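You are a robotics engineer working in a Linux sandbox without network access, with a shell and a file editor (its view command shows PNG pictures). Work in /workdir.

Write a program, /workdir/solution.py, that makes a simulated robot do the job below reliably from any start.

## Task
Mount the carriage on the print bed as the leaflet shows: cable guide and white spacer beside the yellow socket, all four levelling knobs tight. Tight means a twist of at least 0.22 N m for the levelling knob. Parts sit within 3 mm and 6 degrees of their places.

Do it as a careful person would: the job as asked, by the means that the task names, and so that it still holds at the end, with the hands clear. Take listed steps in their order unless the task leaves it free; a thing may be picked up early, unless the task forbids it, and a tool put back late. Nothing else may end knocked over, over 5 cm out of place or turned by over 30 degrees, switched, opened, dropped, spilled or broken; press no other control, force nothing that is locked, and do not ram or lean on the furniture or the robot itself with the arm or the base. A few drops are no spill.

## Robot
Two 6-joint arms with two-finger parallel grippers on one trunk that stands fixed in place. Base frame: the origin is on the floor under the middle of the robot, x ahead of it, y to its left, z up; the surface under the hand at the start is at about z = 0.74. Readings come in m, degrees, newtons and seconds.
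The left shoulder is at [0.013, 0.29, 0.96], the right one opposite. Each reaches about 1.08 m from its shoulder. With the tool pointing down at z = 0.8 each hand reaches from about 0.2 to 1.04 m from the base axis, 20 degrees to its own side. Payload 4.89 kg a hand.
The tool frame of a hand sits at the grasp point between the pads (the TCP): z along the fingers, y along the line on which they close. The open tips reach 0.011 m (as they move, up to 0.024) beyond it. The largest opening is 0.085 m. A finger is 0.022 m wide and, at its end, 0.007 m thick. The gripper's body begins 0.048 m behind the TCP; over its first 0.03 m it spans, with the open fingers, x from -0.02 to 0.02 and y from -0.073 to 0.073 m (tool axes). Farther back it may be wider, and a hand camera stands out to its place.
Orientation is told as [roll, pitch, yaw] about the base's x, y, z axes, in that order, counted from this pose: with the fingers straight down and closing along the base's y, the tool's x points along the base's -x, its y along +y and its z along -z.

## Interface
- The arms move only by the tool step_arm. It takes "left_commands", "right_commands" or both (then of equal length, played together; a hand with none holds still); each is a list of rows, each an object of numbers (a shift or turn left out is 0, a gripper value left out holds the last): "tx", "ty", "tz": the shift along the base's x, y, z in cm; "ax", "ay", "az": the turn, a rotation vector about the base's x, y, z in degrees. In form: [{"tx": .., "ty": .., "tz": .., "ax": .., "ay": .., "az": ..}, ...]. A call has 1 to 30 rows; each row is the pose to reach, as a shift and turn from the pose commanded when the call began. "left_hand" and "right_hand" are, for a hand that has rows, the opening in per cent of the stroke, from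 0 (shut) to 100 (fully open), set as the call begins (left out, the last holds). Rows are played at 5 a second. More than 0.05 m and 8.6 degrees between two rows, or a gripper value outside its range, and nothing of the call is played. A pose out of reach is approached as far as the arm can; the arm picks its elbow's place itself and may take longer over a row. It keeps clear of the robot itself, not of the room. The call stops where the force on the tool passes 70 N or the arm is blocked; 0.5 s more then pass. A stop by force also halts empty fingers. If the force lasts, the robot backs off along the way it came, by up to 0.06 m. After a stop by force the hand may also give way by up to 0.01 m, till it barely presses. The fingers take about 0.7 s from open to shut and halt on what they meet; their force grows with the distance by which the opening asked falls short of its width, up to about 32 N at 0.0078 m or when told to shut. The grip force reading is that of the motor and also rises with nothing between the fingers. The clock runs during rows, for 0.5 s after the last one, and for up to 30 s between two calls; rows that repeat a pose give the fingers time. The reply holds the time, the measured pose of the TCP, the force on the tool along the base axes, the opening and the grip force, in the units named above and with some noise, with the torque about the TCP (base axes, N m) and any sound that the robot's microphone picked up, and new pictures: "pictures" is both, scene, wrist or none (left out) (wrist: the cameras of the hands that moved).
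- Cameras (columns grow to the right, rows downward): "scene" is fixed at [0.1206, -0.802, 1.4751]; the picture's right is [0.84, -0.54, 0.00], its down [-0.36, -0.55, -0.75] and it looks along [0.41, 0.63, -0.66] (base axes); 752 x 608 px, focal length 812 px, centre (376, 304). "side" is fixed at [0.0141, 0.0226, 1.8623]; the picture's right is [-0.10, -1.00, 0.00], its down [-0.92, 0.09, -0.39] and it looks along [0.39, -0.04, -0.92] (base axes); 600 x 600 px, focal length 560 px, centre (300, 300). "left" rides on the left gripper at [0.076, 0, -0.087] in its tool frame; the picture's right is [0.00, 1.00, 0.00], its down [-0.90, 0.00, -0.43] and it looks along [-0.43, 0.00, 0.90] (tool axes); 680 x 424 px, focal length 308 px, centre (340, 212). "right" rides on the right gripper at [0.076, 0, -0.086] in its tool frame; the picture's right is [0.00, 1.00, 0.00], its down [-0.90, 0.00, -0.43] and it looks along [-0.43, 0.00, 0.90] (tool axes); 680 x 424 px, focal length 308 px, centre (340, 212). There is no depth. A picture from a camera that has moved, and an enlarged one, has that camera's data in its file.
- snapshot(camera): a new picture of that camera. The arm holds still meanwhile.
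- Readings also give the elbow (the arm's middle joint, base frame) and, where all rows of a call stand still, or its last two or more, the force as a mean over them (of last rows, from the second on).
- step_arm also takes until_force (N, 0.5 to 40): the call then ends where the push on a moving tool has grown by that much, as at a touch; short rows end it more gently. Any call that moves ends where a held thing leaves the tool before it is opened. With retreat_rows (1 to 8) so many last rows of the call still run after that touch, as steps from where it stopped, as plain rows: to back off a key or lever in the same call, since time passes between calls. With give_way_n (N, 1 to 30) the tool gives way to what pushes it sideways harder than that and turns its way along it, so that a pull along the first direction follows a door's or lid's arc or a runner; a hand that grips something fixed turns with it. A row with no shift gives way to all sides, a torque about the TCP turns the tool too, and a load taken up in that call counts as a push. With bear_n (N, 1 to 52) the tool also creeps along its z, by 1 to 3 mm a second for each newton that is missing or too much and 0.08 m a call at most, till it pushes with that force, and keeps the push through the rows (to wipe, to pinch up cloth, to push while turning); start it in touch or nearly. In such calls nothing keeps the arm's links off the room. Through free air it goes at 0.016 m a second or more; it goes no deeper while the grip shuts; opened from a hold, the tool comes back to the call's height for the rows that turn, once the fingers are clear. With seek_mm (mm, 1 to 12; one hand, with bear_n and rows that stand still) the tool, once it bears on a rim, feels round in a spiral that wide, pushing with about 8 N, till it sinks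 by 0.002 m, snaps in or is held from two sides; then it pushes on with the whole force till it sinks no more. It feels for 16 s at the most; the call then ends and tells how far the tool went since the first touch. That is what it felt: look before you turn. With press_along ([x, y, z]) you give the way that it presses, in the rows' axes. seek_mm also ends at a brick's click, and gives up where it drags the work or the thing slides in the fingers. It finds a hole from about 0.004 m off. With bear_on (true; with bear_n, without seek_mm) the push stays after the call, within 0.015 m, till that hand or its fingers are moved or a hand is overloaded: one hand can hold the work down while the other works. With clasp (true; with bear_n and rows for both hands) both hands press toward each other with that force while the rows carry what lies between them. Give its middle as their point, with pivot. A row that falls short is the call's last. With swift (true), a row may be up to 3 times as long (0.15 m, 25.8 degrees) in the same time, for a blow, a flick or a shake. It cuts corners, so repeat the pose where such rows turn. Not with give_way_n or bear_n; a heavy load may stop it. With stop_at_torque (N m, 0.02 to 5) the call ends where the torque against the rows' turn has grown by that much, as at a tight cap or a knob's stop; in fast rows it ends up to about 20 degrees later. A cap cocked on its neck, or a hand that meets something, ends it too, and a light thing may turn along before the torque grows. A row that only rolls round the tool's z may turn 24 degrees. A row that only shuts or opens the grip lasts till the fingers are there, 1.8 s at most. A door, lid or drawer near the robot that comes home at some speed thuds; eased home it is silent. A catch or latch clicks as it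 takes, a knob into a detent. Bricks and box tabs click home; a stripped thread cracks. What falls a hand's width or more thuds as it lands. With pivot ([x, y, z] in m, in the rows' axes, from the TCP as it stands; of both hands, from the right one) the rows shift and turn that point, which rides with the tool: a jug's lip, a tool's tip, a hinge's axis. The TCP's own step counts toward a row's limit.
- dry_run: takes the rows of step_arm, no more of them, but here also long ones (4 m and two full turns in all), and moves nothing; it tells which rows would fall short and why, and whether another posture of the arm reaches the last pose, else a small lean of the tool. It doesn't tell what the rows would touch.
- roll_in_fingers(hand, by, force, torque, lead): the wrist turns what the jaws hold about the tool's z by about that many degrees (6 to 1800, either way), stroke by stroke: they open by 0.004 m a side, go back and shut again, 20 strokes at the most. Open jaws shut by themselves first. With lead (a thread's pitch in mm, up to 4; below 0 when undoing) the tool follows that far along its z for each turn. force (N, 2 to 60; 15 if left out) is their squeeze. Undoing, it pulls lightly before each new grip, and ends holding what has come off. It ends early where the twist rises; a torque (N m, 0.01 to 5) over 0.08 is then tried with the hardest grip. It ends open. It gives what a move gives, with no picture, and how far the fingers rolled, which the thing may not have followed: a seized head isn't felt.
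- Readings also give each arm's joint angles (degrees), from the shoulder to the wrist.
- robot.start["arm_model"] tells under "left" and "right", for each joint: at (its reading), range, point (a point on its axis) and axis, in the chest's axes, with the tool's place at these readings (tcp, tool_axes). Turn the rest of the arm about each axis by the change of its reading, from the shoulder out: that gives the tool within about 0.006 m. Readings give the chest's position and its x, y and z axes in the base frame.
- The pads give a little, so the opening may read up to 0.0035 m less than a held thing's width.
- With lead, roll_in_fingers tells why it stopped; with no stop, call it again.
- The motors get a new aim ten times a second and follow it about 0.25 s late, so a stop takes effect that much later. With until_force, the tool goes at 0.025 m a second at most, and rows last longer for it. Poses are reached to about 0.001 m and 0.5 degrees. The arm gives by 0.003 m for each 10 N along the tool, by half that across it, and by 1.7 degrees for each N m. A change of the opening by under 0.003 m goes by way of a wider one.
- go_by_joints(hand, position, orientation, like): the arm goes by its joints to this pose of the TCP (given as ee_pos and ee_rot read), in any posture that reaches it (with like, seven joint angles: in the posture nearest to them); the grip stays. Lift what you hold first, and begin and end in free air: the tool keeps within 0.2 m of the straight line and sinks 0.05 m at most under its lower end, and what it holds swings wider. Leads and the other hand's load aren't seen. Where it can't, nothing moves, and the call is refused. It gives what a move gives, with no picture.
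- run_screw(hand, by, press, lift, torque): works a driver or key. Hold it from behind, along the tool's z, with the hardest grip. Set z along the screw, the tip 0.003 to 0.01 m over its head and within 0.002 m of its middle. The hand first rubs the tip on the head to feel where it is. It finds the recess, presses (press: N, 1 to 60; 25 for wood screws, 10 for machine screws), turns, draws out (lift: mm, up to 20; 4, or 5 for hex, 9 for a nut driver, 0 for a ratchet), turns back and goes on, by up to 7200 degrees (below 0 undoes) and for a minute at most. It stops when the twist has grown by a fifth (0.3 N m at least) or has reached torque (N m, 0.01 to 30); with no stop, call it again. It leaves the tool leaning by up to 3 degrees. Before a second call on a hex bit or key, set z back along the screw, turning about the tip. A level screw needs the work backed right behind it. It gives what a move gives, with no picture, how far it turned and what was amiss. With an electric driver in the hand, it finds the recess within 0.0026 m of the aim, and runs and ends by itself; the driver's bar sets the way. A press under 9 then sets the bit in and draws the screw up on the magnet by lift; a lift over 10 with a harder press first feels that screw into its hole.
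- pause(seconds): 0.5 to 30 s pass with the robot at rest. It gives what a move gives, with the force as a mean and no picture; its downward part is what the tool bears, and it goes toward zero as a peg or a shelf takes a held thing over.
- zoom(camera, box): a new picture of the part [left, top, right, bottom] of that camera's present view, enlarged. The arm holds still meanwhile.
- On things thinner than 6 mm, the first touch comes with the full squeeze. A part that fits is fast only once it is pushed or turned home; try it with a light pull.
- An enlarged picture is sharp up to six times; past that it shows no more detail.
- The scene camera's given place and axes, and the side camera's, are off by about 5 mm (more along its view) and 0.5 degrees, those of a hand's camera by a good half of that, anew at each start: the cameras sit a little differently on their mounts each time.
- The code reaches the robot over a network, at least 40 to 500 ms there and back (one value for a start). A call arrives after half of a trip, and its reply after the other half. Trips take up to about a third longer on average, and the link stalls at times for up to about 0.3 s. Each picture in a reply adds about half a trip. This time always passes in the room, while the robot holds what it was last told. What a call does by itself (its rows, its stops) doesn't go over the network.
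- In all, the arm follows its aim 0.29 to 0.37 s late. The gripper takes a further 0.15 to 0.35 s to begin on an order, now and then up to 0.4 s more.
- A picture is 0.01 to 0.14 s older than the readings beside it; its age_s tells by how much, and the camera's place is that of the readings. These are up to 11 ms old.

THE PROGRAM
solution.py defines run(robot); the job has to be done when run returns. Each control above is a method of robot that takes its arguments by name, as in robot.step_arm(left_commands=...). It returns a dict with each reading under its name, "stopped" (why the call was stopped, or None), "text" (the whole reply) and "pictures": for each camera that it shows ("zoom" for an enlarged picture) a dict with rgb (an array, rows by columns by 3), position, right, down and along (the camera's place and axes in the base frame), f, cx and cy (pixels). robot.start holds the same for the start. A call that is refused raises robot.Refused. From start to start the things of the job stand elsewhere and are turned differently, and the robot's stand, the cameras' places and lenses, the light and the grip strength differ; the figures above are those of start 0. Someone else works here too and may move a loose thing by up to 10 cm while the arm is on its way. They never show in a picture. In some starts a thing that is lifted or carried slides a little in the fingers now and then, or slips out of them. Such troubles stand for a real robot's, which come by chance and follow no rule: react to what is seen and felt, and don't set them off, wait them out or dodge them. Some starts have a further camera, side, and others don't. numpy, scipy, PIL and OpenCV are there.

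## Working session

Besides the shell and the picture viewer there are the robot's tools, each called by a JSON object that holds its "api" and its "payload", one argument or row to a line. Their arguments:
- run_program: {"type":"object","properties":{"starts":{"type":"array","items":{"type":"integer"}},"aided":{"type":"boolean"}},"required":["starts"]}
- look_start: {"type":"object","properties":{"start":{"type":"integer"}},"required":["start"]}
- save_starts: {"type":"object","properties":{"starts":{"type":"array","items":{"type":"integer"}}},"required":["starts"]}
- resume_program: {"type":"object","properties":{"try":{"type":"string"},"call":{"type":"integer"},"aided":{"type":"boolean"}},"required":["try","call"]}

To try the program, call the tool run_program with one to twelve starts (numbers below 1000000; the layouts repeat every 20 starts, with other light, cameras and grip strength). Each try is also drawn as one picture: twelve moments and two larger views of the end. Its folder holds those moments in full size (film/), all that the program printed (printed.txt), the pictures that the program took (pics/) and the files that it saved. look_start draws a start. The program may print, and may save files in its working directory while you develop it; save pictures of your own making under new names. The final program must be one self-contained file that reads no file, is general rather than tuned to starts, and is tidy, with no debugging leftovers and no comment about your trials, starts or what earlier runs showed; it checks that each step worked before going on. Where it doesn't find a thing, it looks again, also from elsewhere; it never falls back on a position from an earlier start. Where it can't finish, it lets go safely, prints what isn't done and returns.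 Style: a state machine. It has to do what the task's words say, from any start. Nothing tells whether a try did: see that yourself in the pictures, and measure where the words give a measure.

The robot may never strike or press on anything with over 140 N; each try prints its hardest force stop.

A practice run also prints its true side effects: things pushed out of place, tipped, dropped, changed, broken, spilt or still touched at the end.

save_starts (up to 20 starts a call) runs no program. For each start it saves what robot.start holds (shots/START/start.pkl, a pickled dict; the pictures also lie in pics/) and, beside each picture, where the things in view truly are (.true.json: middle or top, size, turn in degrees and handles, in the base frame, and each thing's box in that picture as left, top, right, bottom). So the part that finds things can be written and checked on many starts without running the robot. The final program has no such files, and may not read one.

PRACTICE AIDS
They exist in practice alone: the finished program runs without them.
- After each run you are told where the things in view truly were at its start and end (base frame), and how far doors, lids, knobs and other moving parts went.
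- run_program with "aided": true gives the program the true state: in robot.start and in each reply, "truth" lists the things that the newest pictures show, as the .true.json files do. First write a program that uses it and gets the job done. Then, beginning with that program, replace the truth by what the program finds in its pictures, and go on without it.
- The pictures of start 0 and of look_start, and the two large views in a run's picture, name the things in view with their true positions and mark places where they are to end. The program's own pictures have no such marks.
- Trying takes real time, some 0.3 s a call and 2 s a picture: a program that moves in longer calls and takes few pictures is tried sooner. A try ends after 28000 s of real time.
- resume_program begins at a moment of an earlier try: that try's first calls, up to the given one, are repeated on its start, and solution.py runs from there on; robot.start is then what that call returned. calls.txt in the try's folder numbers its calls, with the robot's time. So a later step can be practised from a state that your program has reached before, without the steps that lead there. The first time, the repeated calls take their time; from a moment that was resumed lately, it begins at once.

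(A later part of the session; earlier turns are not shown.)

```bash
cd /workdir; for r in runs/007* runs/008*; do echo $r; cut -c1-200 $r/printed.txt | sed 's/the force on the tool changed by as much as was asked.*/TOUCH/' | grep -v "^shut\|^over\|^cam\|^again\|^open\|^up"; done
```

```text
runs/007_start0
calib [416.9323  76.2254 748.1627] -89.43685204839824 [-2.4425 -1.4511 -9.3508] [-0.0619 -0.1132  0.129 ] 0.10780170249093679 [210, 207, 194, 218, 140, 217, 123]
([0.4166, 0.0764, 0.8491], [0.1, 0.1, 0.0]) [41.6, 27.0, 0.0, 102.2, 129.1, 89.9, 41.6]
([0.4166, 0.0764, 0.8491], [0.1, 0.1, 0.0]) [41.6, 27.0, 0.0, 102.2, 129.1, 89.9, 41.6]
([0.4166, 0.0764, 0.8491], [0.1, 0.1, 0.0]) [41.6, 27.0, 0.0, 102.2, 129.1, 89.9, 41.6]
([0.4166, 0.0764, 0.8491], [0.1, 0.1, 0.0]) [41.6, 27.0, 0.0, 102.2, 129.1, 89.9, 41.6]
([0.4171, 0.0776, 0.8491], [0.0, 0.1, 0.0]) [41.6, 27.1, 0.0, 102.0, 129.0, 89.9, 41.6]
([0.4172, 0.0776, 0.8491], [0.1, 0.1, 0.0]) [41.6, 27.1, 0.0, 102.0, 129.1, 89.9, 41.6]
([0.4179, 0.077, 0.8491], [0.1, 0.1, 0.0]) [41.5, 27.1, 0.0, 102.0, 129.1, 89.9, 41.5]
([0.4179, 0.077, 0.8491], [0.1, 0.1, 0.0]) [41.6, 27.1, 0.0, 102.0, 129.1, 89.9, 41.5]
([0.4179, 0.077, 0.8491], [0.1, 0.1, 0.0]) [41.6, 27.1, 0.0, 102.0, 129.1, 89.9, 41.5]
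([0.4179, 0.077, 0.8491], [0.1, 0.1, 0.0]) [41.6, 27.1, 0.0, 102.0, 129.1, 89.9, 41.5]
([0.4179, 0.077, 0.8491], [0.1, 0.1, 0.0]) [41.6, 27.1, 0.0, 102.0, 129.1, 89.9, 41.5]
([0.4179, 0.077, 0.8491], [0.1, 0.1, 0.0]) [41.6, 27.1, 0.0, 102.0, 129.1, 89.9, 41.5]
([0.4179, 0.077, 0.8491], [0.1, 0.1, 0.0]) [41.6, 27.1, 0.0, 102.0, 129.1, 89.9, 41.5]
([0.4171, 0.0776, 0.8491], [0.1, 0.1, 0.0]) [41.6, 27.1, 0.0, 102.0, 129.1, 89.9, 41.6]
([0.417, 0.0776, 0.8491], [0.1, 0.1, 0.0]) [41.6, 27.1, 0.0, 102.0, 129.1, 89.9, 41.6]
([0.417, 0.0776, 0.8491], [0.1, 0.1, 0.0]) [41.6, 27.1, 0.0, 102.0, 129.1, 89.9, 41.6]
([0.4166, 0.0765, 0.8479], [0.1, 0.1, 0.0]) [41.6, 27.0, 0.0, 102.3, 129.3, 89.9, 41.6]
([0.4172, 0.0774, 0.8462], [0.0, 0.1, 0.0]) [41.7, 27.3, 0.0, 102.2, 129.5, 89.9, 41.6]
([0.4167, 0.0769, 0.8434], [0.1, 0.1, 0.0]) [41.6, 27.5, 0.0, 102.4, 129.9, 89.9, 41.6]
([0.4166, 0.0769, 0.8418], [0.1, 0.1, 0.0]) [41.6, 27.6, 0.0, 102.5, 130.1, 89.9, 41.6]
([0.4168, 0.077, 0.8397], [0.1, 0.1, 0.0]) [41.6, 27.8, 0.0, 102.6, 130.4, 89.9, 41.6]
([0.4168, 0.077, 0.8375], [0.1, 0.1, 0.0]) [41.6, 28.0, 0.0, 102.7, 130.7, 89.9, 41.6]
([0.4167, 0.0769, 0.8353], [0.0, 0.1, 0.0]) [41.6, 28.2, 0.0, 102.8, 130.9, 89.9, 41.6]
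([0.4166, 0.0768, 0.8331], [0.0, 0.1, 0.0]) [41.6, 28.4, 0.0, 102.8, 131.2, 89.9, 41.6]
down (60.4, [0.4992, -0.3444, 0.7749], [-0.2, 0.0, -7.0], [0.0, -0.3, 0.0], [0.0, 0.03, 0.0], 0.0356, 0.1)
bed [-0.0844  0.2422  0.     -0.0291] 90 0.08459022566271
near [-0.8202 -0.3724  2.437 ]
in (74.5, [0.5197, 0.1576, 0.7779], [0.0, 0.0, 0.7], [3.0, -0.1, 3.5], [-0.03, -0.02, 0.04], 0.0242, 31.5) foot -0.0011630097275098228
   >> ["stopped in row 7 (right hand): TOUCH
down (86.2, [0.4355, -0.3687, 0.7754], [0.1, 0.3, -0.2], [0.1, -0.2, -0.3], [-0.05, 0.01, 0.03], 0.0282, 0.1)
bed [ 0.242   0.391   0.     -0.0027] 102 0.1020981453100438
near [-1.3738 -0.1541  2.3409]
in (100.6, [0.4949, 0.1573, 0.781], [0.0, 0.1, 0.3], [0.4, 0.7, 1.1], [0.0, 0.01, 0.02], 0.0148, 32.0) foot -0.0014590929531044239
   >> ["stopped in row 7 (right hand): TOUCH
down (110.8, [0.536, -0.1663, 0.7755], [0.1, 0.1, -0.2], [0.3, 0.6, 0.3], [0.01, -0.02, -0.04], 0.028, 0.0)
bed [-0.4601  0.1416  0.      0.04  ] 90 0.13139818939421832
near [0.0025 0.6116 2.8393]
   >> ["stopped in row 4 (right hand): TOUCH
in (121.0, [0.4998, -0.0017, 0.8147], [-0.2, 0.1, 0.3], [-0.2, -0.8, 0.1], [0.01, 0.02, -0.02], 0.0157, 32.0) foot 0.03423926541098843
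down (130.7, [0.4832, -0.2781, 0.772], [-0.2, 0.5, -0.2], [-0.5, 0.6, 0.8], [0.01, -0.02, 0.01], 0.0276, 0.0)
bed [ 0.0346 -0.5646  0.      0.0386] 116 0.10753026822469064
near [0.3241 0.4526 2.3375]
   >> ["stopped in row 4 (right hand): TOUCH
in (141.4, [0.3385, -0.0045, 0.8103], [0.3, 0.0, 0.4], [0.8, 0.2, -0.5], [0.02, -0.02, 0.0], 0.0161, 31.9) foot 0.03413749651526421
   >> ["stopped in row 7 (right hand): TOUCH
down (151.6, [0.3635, -0.3675, 0.7757], [0.1, 0.0, 0.1], [0.0, 0.1, 0.6], [0.0, -0.04, 0.02], 0.0277, 0.0)
bed [-0.1035  0.183   0.      0.0389] 134 0.11097522181458905
near [-0.8528 -0.2452  1.8357]
   >> ["stopped in row 3 (right hand): TOUCH
in (163.4, [0.3356, 0.1557, 0.8151], [0.1, 0.1, 0.4], [-0.1, 0.0, 0.1], [-0.03, -0.04, -0.04], 0.0157, 31.9) foot 0.034735739006148125
bed [ 0.1783 -0.0961  0.     -0.0207] 162 0.13511951251038493
calib [416.9835  75.9757 747.5497] -89.44410926178791 [-1.088  -2.4639  3.3742] [ 0.2931 -0.0889  0.1812] 0.08042439883906312 [203, 192, 180, 194, 113, 188, 101]
down (202.2, [0.4393, 0.3645, 0.7754], [0.0, 0.2, -2.8], [0.0, 0.1, 0.1], [0.01, 0.0, -0.02], 0.032, 0.0)
bed [12.9306  0.0874  0.      0.0062] 50 0.10936026764341733
near [-0.8402  0.1777  1.9518]
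   >> ["stopped in row 9 (left hand): TOUCH
in (215.9, [0.4168, 0.0753, 0.7963], [-0.1, 0.1, 0.6], [0.0, 0.1, -3.2], [0.0, 0.01, -0.01], 0.02, 32.5) foot -0.0006481749881311893
bed [-0.1267  0.4599  0.      0.0145] 119 0.1295702092663774
down (233.6, [0.4288, -0.2606, 0.769], [0.0, 0.0, 0.0], [-0.6, 0.9, 0.1], [0.0, -0.02, 0.05], 0.0521, 0.0)
bed [ 0.2593 -0.1204  0.      0.019 ] 121 0.10964047756670138
near [-0.4564  0.4572  1.9503]
   >> ["stopped in row 6 (right hand): TOUCH
in (245.1, [0.3375, -0.005, 0.7991], [0.0, 0.0, -0.1], [0.7, 0.0, -0.2], [-0.02, 0.02, -0.02], 0.0397, 31.1) foot 0.004350335571135844
runs/007_start5
calib [634.8837  13.6249 747.5391] -80.49550453859474 [ 0.6375 -0.804  -1.312 ] [-0.2127  0.293  -0.0308] 0.08052591681511767 [219, 196, 197, 214, 120, 219, 119]
([0.6327, 0.0145, 0.8502], [0.0, 0.0, -0.2]) [26.4, 39.1, 0.0, 81.3, 120.3, 90.0, 26.6]
([0.6327, 0.0145, 0.8501], [0.0, 0.0, -0.2]) [26.4, 39.1, 0.0, 81.3, 120.3, 90.0, 26.6]
([0.6326, 0.0145, 0.8501], [0.0, 0.0, -0.2]) [26.4, 39.1, 0.0, 81.3, 120.3, 90.0, 26.6]
([0.6327, 0.0145, 0.8501], [0.0, 0.0, -0.2]) [26.4, 39.1, 0.0, 81.3, 120.3, 90.0, 26.6]
([0.6335, 0.0136, 0.8498], [0.0, 0.0, -0.2]) [26.3, 39.1, 0.0, 81.2, 120.3, 90.0, 26.5]
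([0.6342, 0.0142, 0.851], [0.0, 0.0, -0.2]) [26.4, 39.1, 0.0, 81.0, 120.1, 90.0, 26.6]
([0.6342, 0.0141, 0.851], [0.0, 0.0, -0.2]) [26.4, 39.1, 0.0, 81.0, 120.1, 90.0, 26.6]
([0.6342, 0.0142, 0.8497], [0.0, 0.0, -0.2]) [26.4, 39.2, 0.0, 81.0, 120.2, 90.0, 26.6]
([0.6357, 0.0141, 0.8495], [0.0, 0.0, -0.2]) [26.3, 39.4, 0.0, 80.8, 120.1, 90.0, 26.5]
([0.6357, 0.0142, 0.8497], [0.0, 0.0, -0.2]) [26.3, 39.3, 0.0, 80.8, 120.1, 90.0, 26.5]
([0.6357, 0.0141, 0.8497], [0.0, 0.0, -0.2]) [26.3, 39.3, 0.0, 80.8, 120.1, 90.0, 26.5]
([0.6349, 0.0134, 0.8503], [0.0, 0.0, -0.2]) [26.3, 39.2, 0.0, 81.0, 120.2, 90.0, 26.5]
([0.6349, 0.0134, 0.8501], [0.0, 0.0, -0.2]) [26.3, 39.2, 0.0, 81.0, 120.2, 90.0, 26.5]
([0.6341, 0.0142, 0.8502], [0.0, 0.0, -0.2]) [26.4, 39.2, 0.0, 81.0, 120.2, 90.0, 26.6]
([0.6341, 0.0142, 0.8502], [0.0, 0.0, -0.2]) [26.4, 39.2, 0.0, 81.0, 120.2, 90.0, 26.6]
([0.6341, 0.0142, 0.8502], [0.0, 0.0, -0.2]) [26.4, 39.2, 0.0, 81.0, 120.2, 90.0, 26.6]
([0.634, 0.014, 0.8481], [0.0, 0.0, -0.2]) [26.4, 39.3, 0.0, 81.1, 120.4, 90.0, 26.6]
([0.6341, 0.0142, 0.8468], [0.0, 0.0, -0.2]) [26.4, 39.4, 0.0, 81.2, 120.6, 90.0, 26.6]
([0.6343, 0.0143, 0.8448], [0.0, 0.0, -0.2]) [26.4, 39.6, 0.0, 81.3, 120.8, 90.0, 26.6]
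([0.6341, 0.0142, 0.8427], [0.0, 0.0, -0.2]) [26.4, 39.7, 0.0, 81.3, 121.1, 90.0, 26.6]
([0.6343, 0.0143, 0.841], [0.0, 0.0, -0.2]) [26.4, 39.8, 0.0, 81.4, 121.3, 90.0, 26.6]
([0.6343, 0.0141, 0.8389], [0.0, 0.0, -0.2]) [26.4, 40.0, 0.0, 81.5, 121.5, 90.0, 26.6]
([0.6344, 0.0142, 0.837], [0.0, 0.0, -0.2]) [26.4, 40.1, 0.0, 81.6, 121.7, 90.0, 26.6]
([0.6338, 0.0134, 0.8348], [0.0, 0.0, -0.2]) [26.3, 40.2, 0.0, 81.9, 122.0, 90.0, 26.5]
down (58.5, [0.6996, -0.3817, 0.7762], [-0.1, -0.4, 0.4], [-0.5, -0.2, 0.0], [0.03, 0.0, -0.01], 0.0361, 0.1)
bed [-0.0962  0.213   0.      0.0135] 78 0.09286230491880837
near [0.1991 0.4921 1.6069]
   >> ["stopped in row 15 (right hand): TOUCH
in (72.8, [0.7267, 0.111, 0.7795], [-0.1, 0.0, 9.3], [-1.6, -0.9, 0.0], [-0.01, 0.05, 0.03], 0.0238, 24.2) foot -0.0005930992658078615
down (83.3, [0.6385, -0.3526, 0.7723], [0.0, -0.3, 0.2], [0.7, 1.1, -0.5], [0.02, 0.02, -0.02], 0.028, 0.1)
bed [ 0.2178 -0.0086  0.     -0.0234] 88 0.08204725092833987
near [ 0.3365 -0.575   0.8587]
   >> ["stopped in row 4 (right hand): TOUCH
in (94.9, [0.7004, 0.1054, 0.8103], [0.1, 0.2, 9.3], [-1.2, 0.0, 1.1], [0.0, 0.03, 0.0], 0.0154, 23.8) foot 0.03145868038139599
down (104.7, [0.6872, -0.1471, 0.7688], [-0.2, 0.1, -0.2], [-0.4, 0.3, 0.2], [-0.01, -0.02, 0.0], 0.0276, 0.0)
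bed [-0.2698 -0.0712  0.     -0.0161] 78 0.062118192088705476
near [-0.1846 -0.2413  2.4543]
   >> ["stopped in row 4 (right hand): TOUCH
in (114.6, [0.7274, -0.0537, 0.8111], [0.0, -0.3, 9.8], [0.0, 0.3, 1.2], [-0.02, -0.01, -0.02], 0.0158, 23.4) foot 0.034654293482758725
down (124.1, [0.6976, -0.2914, 0.7728], [0.0, 0.1, 0.2], [1.2, -0.7, 0.0], [-0.01, -0.01, -0.03], 0.0281, 0.1)
bed [-0.05    0.005   0.     -0.0203] 130 0.02643488290243462
near [-0.8505  0.6678  0.3616]
   >> ["stopped in row 3 (right hand): TOUCH
in (134.3, [0.568, -0.0775, 0.8108], [-0.2, 0.0, 9.7], [-0.3, -0.4, 0.2], [-0.01, 0.03, -0.01], 0.016, 23.7) foot 0.03446164144378494
down (144.2, [0.5673, -0.4055, 0.772], [-0.1, 0.0, -0.2], [-0.7, -0.1, -0.2], [-0.01, -0.03, 0.02], 0.028, 0.1)
bed [ 0.1137 -0.2146  0.     -0.0322] 112 0.07218297103142213
near [-0.3315 -0.1648  2.2558]
   >> ["stopped in row 3 (right hand): TOUCH
in (155.9, [0.541, 0.0777, 0.8105], [-0.1, -0.2, 9.7], [-0.2, -0.5, 1.2], [0.01, -0.01, -0.01], 0.0147, 23.7) foot 0.03495581825211702
bed [ 0.0794 -0.2765  0.     -0.0515] 183 0.07885780710770511
calib [634.4405  13.549  747.6221] -80.48665129783525 [ 1.0571 -1.3917  0.5698] [ 0.0852  0.2598 -0.1472] 0.07636166253124285 [190, 197, 177, 198, 115, 176, 108]
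down (195.9, [0.6298, 0.313, 0.7765], [0.1, 0.0, -3.4], [-0.2, 0.8, 0.4], [-0.02, 0.02, 0.01], 0.0312, 0.1)
numpy/_core/fromnumeric.py:3860: RuntimeWarning: Mean of empty slice.
  return _methods._mean(a, axis=axis, dtype=dtype,
numpy/_core/_methods.py:144: RuntimeWarning: invalid value encountered in scalar divide
  ret = ret.dtype.type(ret / rcount)
bed [-298.8964  -49.9915    0.       -0.0034] 0 nan
near [ 0.8529 -0.4182  9.6786]
   >> ["stopped in row 3 (left hand): TOUCH
in (208.2, [0.6337, 0.0137, 0.824], [-0.1, -0.2, 9.4], [-1.2, 0.3, -0.1], [0.07, 0.07, 0.0], 0.0198, 23.5) foot 0.02577861674156734
bed [-3.1994 -0.869   0.      0.0282] 96 0.1316764443159309
down (226.7, [0.6181, -0.3038, 0.7685], [0.0, 0.1, 0.0], [-0.1, 0.1, -0.3], [0.01, 0.01, -0.03], 0.0522, 0.0)
bed [ 3.6125  0.6924  0.     -0.0264] 130 0.15519150037419316
near [-0.0521 -0.2396  3.6724]
   >> ["stopped in row 2 (right hand): TOUCH
in (237.4, [0.5661, -0.0778, 0.8112], [0.2, -0.2, 0.0], [1.0, -0.1, 0.2], [-0.01, 0.05, 0.0], 0.0399, 24.0) foot 0.016872362082514747
runs/008*cut: 'runs/008*/printed.txt': No such file or directory
```

```bash
cd /workdir; ls -la . dev runs; cat dev/core0.py; echo ------; cat dev/util.py; cat dev/mont.py
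```

```text
.:
total 40
drwxr-xr-x  7 agent agent  4096 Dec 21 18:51 .
drwxr-xr-x 22 root  root   4096 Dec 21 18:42 ..
drwxr-xr-x  2 agent agent  4096 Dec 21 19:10 dev
drwxr-xr-x  2 agent agent  4096 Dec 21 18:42 pics
drwxr-xr-x  9 agent agent  4096 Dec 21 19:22 runs
drwxr-xr-x 22 agent agent  4096 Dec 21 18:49 shots
-rw-r--r--  1 agent agent 11400 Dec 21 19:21 solution.py
drwxr-xr-x  3 agent agent  4096 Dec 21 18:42 start0

dev:
total 32
drwxr-xr-x 2 agent agent 4096 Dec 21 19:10 .
drwxr-xr-x 7 agent agent 4096 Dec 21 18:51 ..
-rw-r--r-- 1 agent agent 1746 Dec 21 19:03 base.py
-rw-r--r-- 1 agent agent 7714 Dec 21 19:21 core0.py
-rw-r--r-- 1 agent agent 3530 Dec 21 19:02 fit1.py
-rw-r--r-- 1 agent agent  550 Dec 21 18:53 mont.py
-rw-r--r-- 1 agent agent 1581 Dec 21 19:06 util.py

runs:
total 36
drwxr-xr-x 9 agent agent 4096 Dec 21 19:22 .
drwxr-xr-x 7 agent agent 4096 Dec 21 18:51 ..
drwxr-xr-x 3 agent agent 4096 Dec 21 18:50 002_start1
drwxr-xr-x 4 agent agent 4096 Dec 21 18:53 003_start3
drwxr-xr-x 4 agent agent 4096 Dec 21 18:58 004_start3
drwxr-xr-x 4 agent agent 4096 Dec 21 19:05 005_start3
drwxr-xr-x 4 agent agent 4096 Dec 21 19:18 006_start0
drwxr-xr-x 4 agent agent 4096 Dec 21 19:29 007_start0
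drwxr-xr-x 4 agent agent 4096 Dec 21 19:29 007_start5
import cv2
import numpy as np
from scipy.ndimage import map_coordinates
from scipy.optimize import least_squares
from scipy.spatial.transform import Rotation

MM = 0.001
UP = np.array([0.0, 0.0, 1.0])
TOOL_DOWN = np.diag([-1.0, 1.0, -1.0])
CAMERA_PLACE = np.array([0.0763, 0.0, -0.087])
CAMERA_AXES = np.array([[0.0, -0.903, -0.430], [1.0, 0.0, 0.0], [0.0, -0.430, 0.903]])
FRAME = np.array([680.0, 424.0])
FOCAL = 307.9
BED_LINE = 0.10537

def turn(yaw, pitch=0.0, roll=0.0):
    return Rotation.from_euler("xyz", [roll, pitch, yaw], degrees=True).as_matrix()
def wrap(angle, period=360.0):
    return (angle + period / 2) % period - period / 2
def reach(width):
    return float(np.interp(width, [0.017, 0.030, 0.047, 0.065, 0.085], [0.0242, 0.0235, 0.0212, 0.0172, 0.0108]))

class View:
    def __init__(self, picture, mount):
        self.rgb = np.asarray(picture["rgb"], np.float32)
        self.f = picture["f"]
        self.centre = np.array([picture["cx"], picture["cy"]])
        self.told_place = np.asarray(picture["position"], float)
        self.told_axes = np.column_stack([picture[k] for k in ("right", "down", "along")])
        self.remount(mount)
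    def remount(self, mount):
        self.place = self.told_place + self.told_axes @ mount[:3]
        self.axes = self.told_axes @ Rotation.from_rotvec(mount[3:], degrees=True).as_matrix()
    def project(self, points):
        q = (points - self.place) @ self.axes
        return q[..., :2] / np.maximum(q[..., 2:], 1e-6) * self.f + self.centre
    def read(self, image, pixels):
        return map_coordinates(image, [pixels[..., 1] - 0.5, pixels[..., 0] - 0.5], order=1, cval=np.nan)

def bed_outline(pose):
    t = np.linspace(-0.097, 0.097, 60)
    P=[];N=[]
    for k in range(4):
        R=turn(pose[3]+90*k)
        P.append(pose[:3]+BED_LINE*R[:,0]+t[:,None]*R[:,1]); N.append(np.tile(R[:,0],(len(t),1)))
    return np.vstack(P),np.vstack(N)

def trace_line(view, pose, span):
    P,N=bed_outline(pose)
    red=cv2.GaussianBlur(view.rgb[...,0],(0,0),0.7)
    pitch=0.0001; n=int(round(span/pitch))
    s=np.arange(-n-70,n+26)*pitch
    prof=view.read(red,view.project(P[:,None]+s[None,:,None]*N[:,None]))
    bad=np.isnan(prof); prof=np.nan_to_num(prof)
    win=np.lib.stride_tricks.sliding_window_view(prof,96,axis=1)
    flank=np.maximum(win[...,:50].max(-1),win[...,90:93].min(-1))
    sc=win[...,70]-flank
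    sc[np.lib.stride_tricks.sliding_window_view(bad,96,axis=1).any(-1)]=-1
    j=sc.argmax(1); k=np.arange(len(P))
    ok=(sc[k,j]>np.maximum(10,0.4*flank[k,j]))&(j>1)&(j<2*n-1)
    core=win[k,j,55:86]
    w=np.clip(core-(0.5*core.max(1)+0.5*flank[k,j])[:,None],0,None)
    off=s[j+70]+(w@np.arange(-15,16))*pitch/np.maximum(w.sum(1),1e-6)
    return np.flatnonzero(ok),view.project(P+N*off[:,None])[ok]
def line_res(view,pose,obs):
    P,N=bed_outline(pose); i,u=obs
    a=view.project(P[i]); d=view.project(P[i]+0.001*np.cross(UP,N[i]))-a; d/=np.linalg.norm(d,axis=1,keepdims=True)
    return ((u-a)[:,0]*d[:,1]-(u-a)[:,1]*d[:,0])*FOCAL/view.f
def fit_bed(view,pose,spans=(0.008,0.003,0.0015),free=(0,1,3)):
    pose=np.array(pose,float); free=list(free)
    for sp in spans:
        obs=trace_line(view,pose,sp)
        def f(y):
            pose[free]=y
            return line_res(view,pose,obs)
        pose[free]=least_squares(f,pose[free],loss='soft_l1' if sp>0.004 else 'cauchy',f_scale=0.4,x_scale=np.array([MM,MM,MM,0.5])[free]).x
    return pose,len(obs[0]),np.median(abs(f(pose[free])))
def calibrate(views,pose):
    obs=[]
    for v in views:
        p,_,_=fit_bed(v,pose,(0.015,0.006,0.004),(0,1,2,3)); obs.append(trace_line(v,p,0.003))
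    x=np.r_[pose,np.zeros(6)]
    def res(x):
        for v in views: v.remount(x[4:])
        return np.concatenate([line_res(v,x[:4],o) for v,o in zip(views,obs)])
    for k in range(2):
        x=least_squares(res,x,loss=('soft_l1','cauchy')[k],f_scale=(1.0,0.3)[k],x_scale=[MM]*3+[0.3]+[MM]*3+[0.3]*3).x
        r=res(x); obs=[trace_line(v,x[:4],0.002) for v in views]
    print('calib',x[:3]*1e3,x[3],x[4:7]*1e3,x[7:],np.median(abs(r)),[len(o[0]) for o in obs])
    return x[:4],x[4:]

class Hand:
    def __init__(self, robot, side):
        self.robot, self.side = robot, side
        self.mount = np.zeros(6)
        self.yaw = 0.0
        self.note(robot.start)
    def note(self, reply):
        self.reply = reply
        self.place = np.array(reply[self.side + "_ee_pos"])
        self.roll, self.pitch, yaw = reply[self.side + "_ee_rot"]
        self.yaw += wrap(yaw - self.yaw)
        self.width = reply[self.side + "_width"]
        odd=[l for l in reply['text'].split('\n') if not l.startswith(('left_','right_','chest','time','left joints','right joints'))]
        if odd: print('   >>',odd)
        return reply
    @property
    def axes(self): return turn(self.yaw, self.pitch, self.roll) @ TOOL_DOWN
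    def brief(self):
        r=self.reply;s=self.side
        return r['time'],r[s+'_ee_pos'],r[s+'_ee_rot'],r[s+'_ft_force'],r[s+'_ft_torque'],r[s+'_width'],r[s+'_grasp_force']
    def rows(self, rows, opening=None, **options):
        options[self.side + "_commands"] = [dict(zip(("tx", "ty", "tz", "ax", "ay", "az"), map(float, np.r_[100 * np.asarray(s), t]))) for s, t in rows]
        if opening is not None:
            options[self.side + "_hand"] = float(np.clip(opening / 0.0855 * 100, 0, 100))
        return self.note(self.robot.step_arm(**options))
    def go(self, place, yaw=None, pitch=0.0, step=0.04, rest=1, **options):
        yaw = self.yaw if yaw is None else yaw
        if abs(yaw - self.yaw) > 165:
            self.go((self.place + place) / 2, (yaw + self.yaw) / 2, pitch, step, 0)
        shift = np.asarray(place) - self.place
        a0 = np.array([self.yaw, self.pitch, self.roll]); da = np.array([yaw, pitch, 0.0]) - a0
        n = int(min(30 - rest, max(1, np.ceil(np.linalg.norm(shift) / step), np.ceil(np.linalg.norm(da) / 8.0))))
        back = turn(*a0).T
        rows = [(shift * k / n, Rotation.from_matrix(turn(*(a0 + da * k / n)) @ back).as_rotvec(degrees=True)) for k in list(range(1, n + 1)) + [n] * rest]
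        self.rows(rows, **options)
        self.yaw += 360*round((yaw-self.yaw)/360)
        return self.reply
    def shift(self, shift, dyaw=0.0, step=0.04, rest=1, **options):
        n = int(min(30 - rest, max(1, np.ceil(np.linalg.norm(shift) / step), np.ceil(abs(dyaw)/8))))
        return self.rows([(np.asarray(shift) * k / n, UP * dyaw * k / n) for k in list(range(1, n + 1)) + [n] * rest], **options)
    def grip(self, opening): return self.rows([(np.zeros(3), np.zeros(3))], opening)
    def look(self, points=None):
        if points is None:
            return View(self.robot.snapshot(camera=self.side)["pictures"][self.side], self.mount)
        q = ((np.asarray(points) - self.place) @ self.axes - CAMERA_PLACE) @ CAMERA_AXES
        u = q[:, :2] / np.maximum(q[:, 2:], 0.01) * FOCAL + FRAME / 2
        lo = np.clip(u.min(0) - 12, 0, FRAME - 40); hi = np.clip(u.max(0) + 12, lo + 40, FRAME)
        return View(self.robot.zoom(camera=self.side, box=[int(v) for v in (*lo, *hi)])["pictures"]["zoom"], self.mount)
def box(c,r,h=0.0): return np.array([[c[0]+a*r,c[1]+b*r,c[2]+z] for a in(-1,1) for b in(-1,1) for z in (0,h)])
def T(r,name): return [t for t in r['truth'] if t['name']==name]
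def calib_run(h,bed,sgn):
    views=[]
    for yaw,pitch,dx,dy,z in ((0,22,0.07,-0.10,0.95),(80,10,0.09,0.03,0.93),(90,0,-0.07,-0.06,0.84),(0,-18,-0.06,0.08,0.95),(0,0,0.06,0.07,0.84),(-80,10,0.08,-0.03,0.93),(-90,0,0.04,-0.08,0.84)):
        h.go([bed[0]+dx,bed[1]+dy*sgn,z],yaw*sgn,pitch,rest=2)
        views.append(h.look(bed_outline(bed)[0]))
    bed,h.mount=calibrate(views,bed)
    return bed
------
import json, numpy as np, cv2
from PIL import Image
np.set_printoptions(precision=4,suppress=True,linewidth=200)
def load(path):
    path=path[:-4] if path.endswith('.png') else path
    d=json.load(open(path+'.json'))
    for k in('position','right','down','along'): d[k]=np.array(d[k])
    d['rgb']=np.array(Image.open(path+'.png').convert('RGB'))
    return d
from scipy.spatial.transform import Rotation as Rot
def proj(p,P,c):
    R=np.array([p['right'],p['down'],p['along']]).T
    q=((P-p['position'])@R-c[:3])@Rot.from_rotvec(c[3:6]).as_matrix()
    return q[...,:2]/q[...,2:]*p['f']+[p['cx'],p['cy']]
def ortho(p,c,ctr,yaw,z,half,px,grid=0.005,gain=1.0):
    n=int(2*half/px); s=(np.arange(n)+0.5)*px-half
    X,Y=np.meshgrid(s,-s); a=np.radians(yaw)
    P=np.stack([ctr[0]+X*np.cos(a)-Y*np.sin(a),ctr[1]+X*np.sin(a)+Y*np.cos(a),np.full_like(X,z)],-1)
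    u=(proj(p,P,c)-0.5).astype(np.float32)
    im=cv2.remap(p['rgb'],u[...,0],u[...,1],cv2.INTER_CUBIC)
    im=np.clip(255*(im/255.*gain)**0.7,0,255).astype(np.uint8)
    if grid:
        for g in np.arange(-int(half/grid),int(half/grid)+1):
            k=int(round((g*grid+half)/px-0.5))
            if 0<=k<n:
                im[k,::3]=(0,255,0) if g else (255,255,0); im[::3,k]=(0,255,0) if g else (255,255,0)
    return im
def tile(ims,cols,out):
    h=max(i.shape[0] for i in ims); w=max(i.shape[1] for i in ims); rows=(len(ims)+cols-1)//cols
    W=np.zeros((rows*h,cols*w,3),np.uint8)
    for j,i in enumerate(ims): W[j//cols*h:j//cols*h+i.shape[0],j%cols*w:j%cols*w+i.shape[1]]=i
    Image.fromarray(W).save(out)
import sys
from PIL import Image, ImageDraw
out=sys.argv[1]; cols=int(sys.argv[2]); sc=float(sys.argv[3]); fs=sys.argv[4:]
ims=[Image.open(f).convert('RGB') for f in fs]
w=int(max(i.width for i in ims)*sc); h=int(max(i.height for i in ims)*sc)
rows=(len(ims)+cols-1)//cols
W=Image.new('RGB',(w*cols,h*rows))
for j,(im,f) in enumerate(zip(ims,fs)):
    im=im.resize((int(im.width*sc),int(im.height*sc)),Image.LANCZOS)
    ImageDraw.Draw(im).text((3,3),'/'.join(f.split('/')[-3::2]),fill=(0,255,0))
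    W.paste(im,((j%cols)*w,(j//cols)*h))
W.save(out)
```

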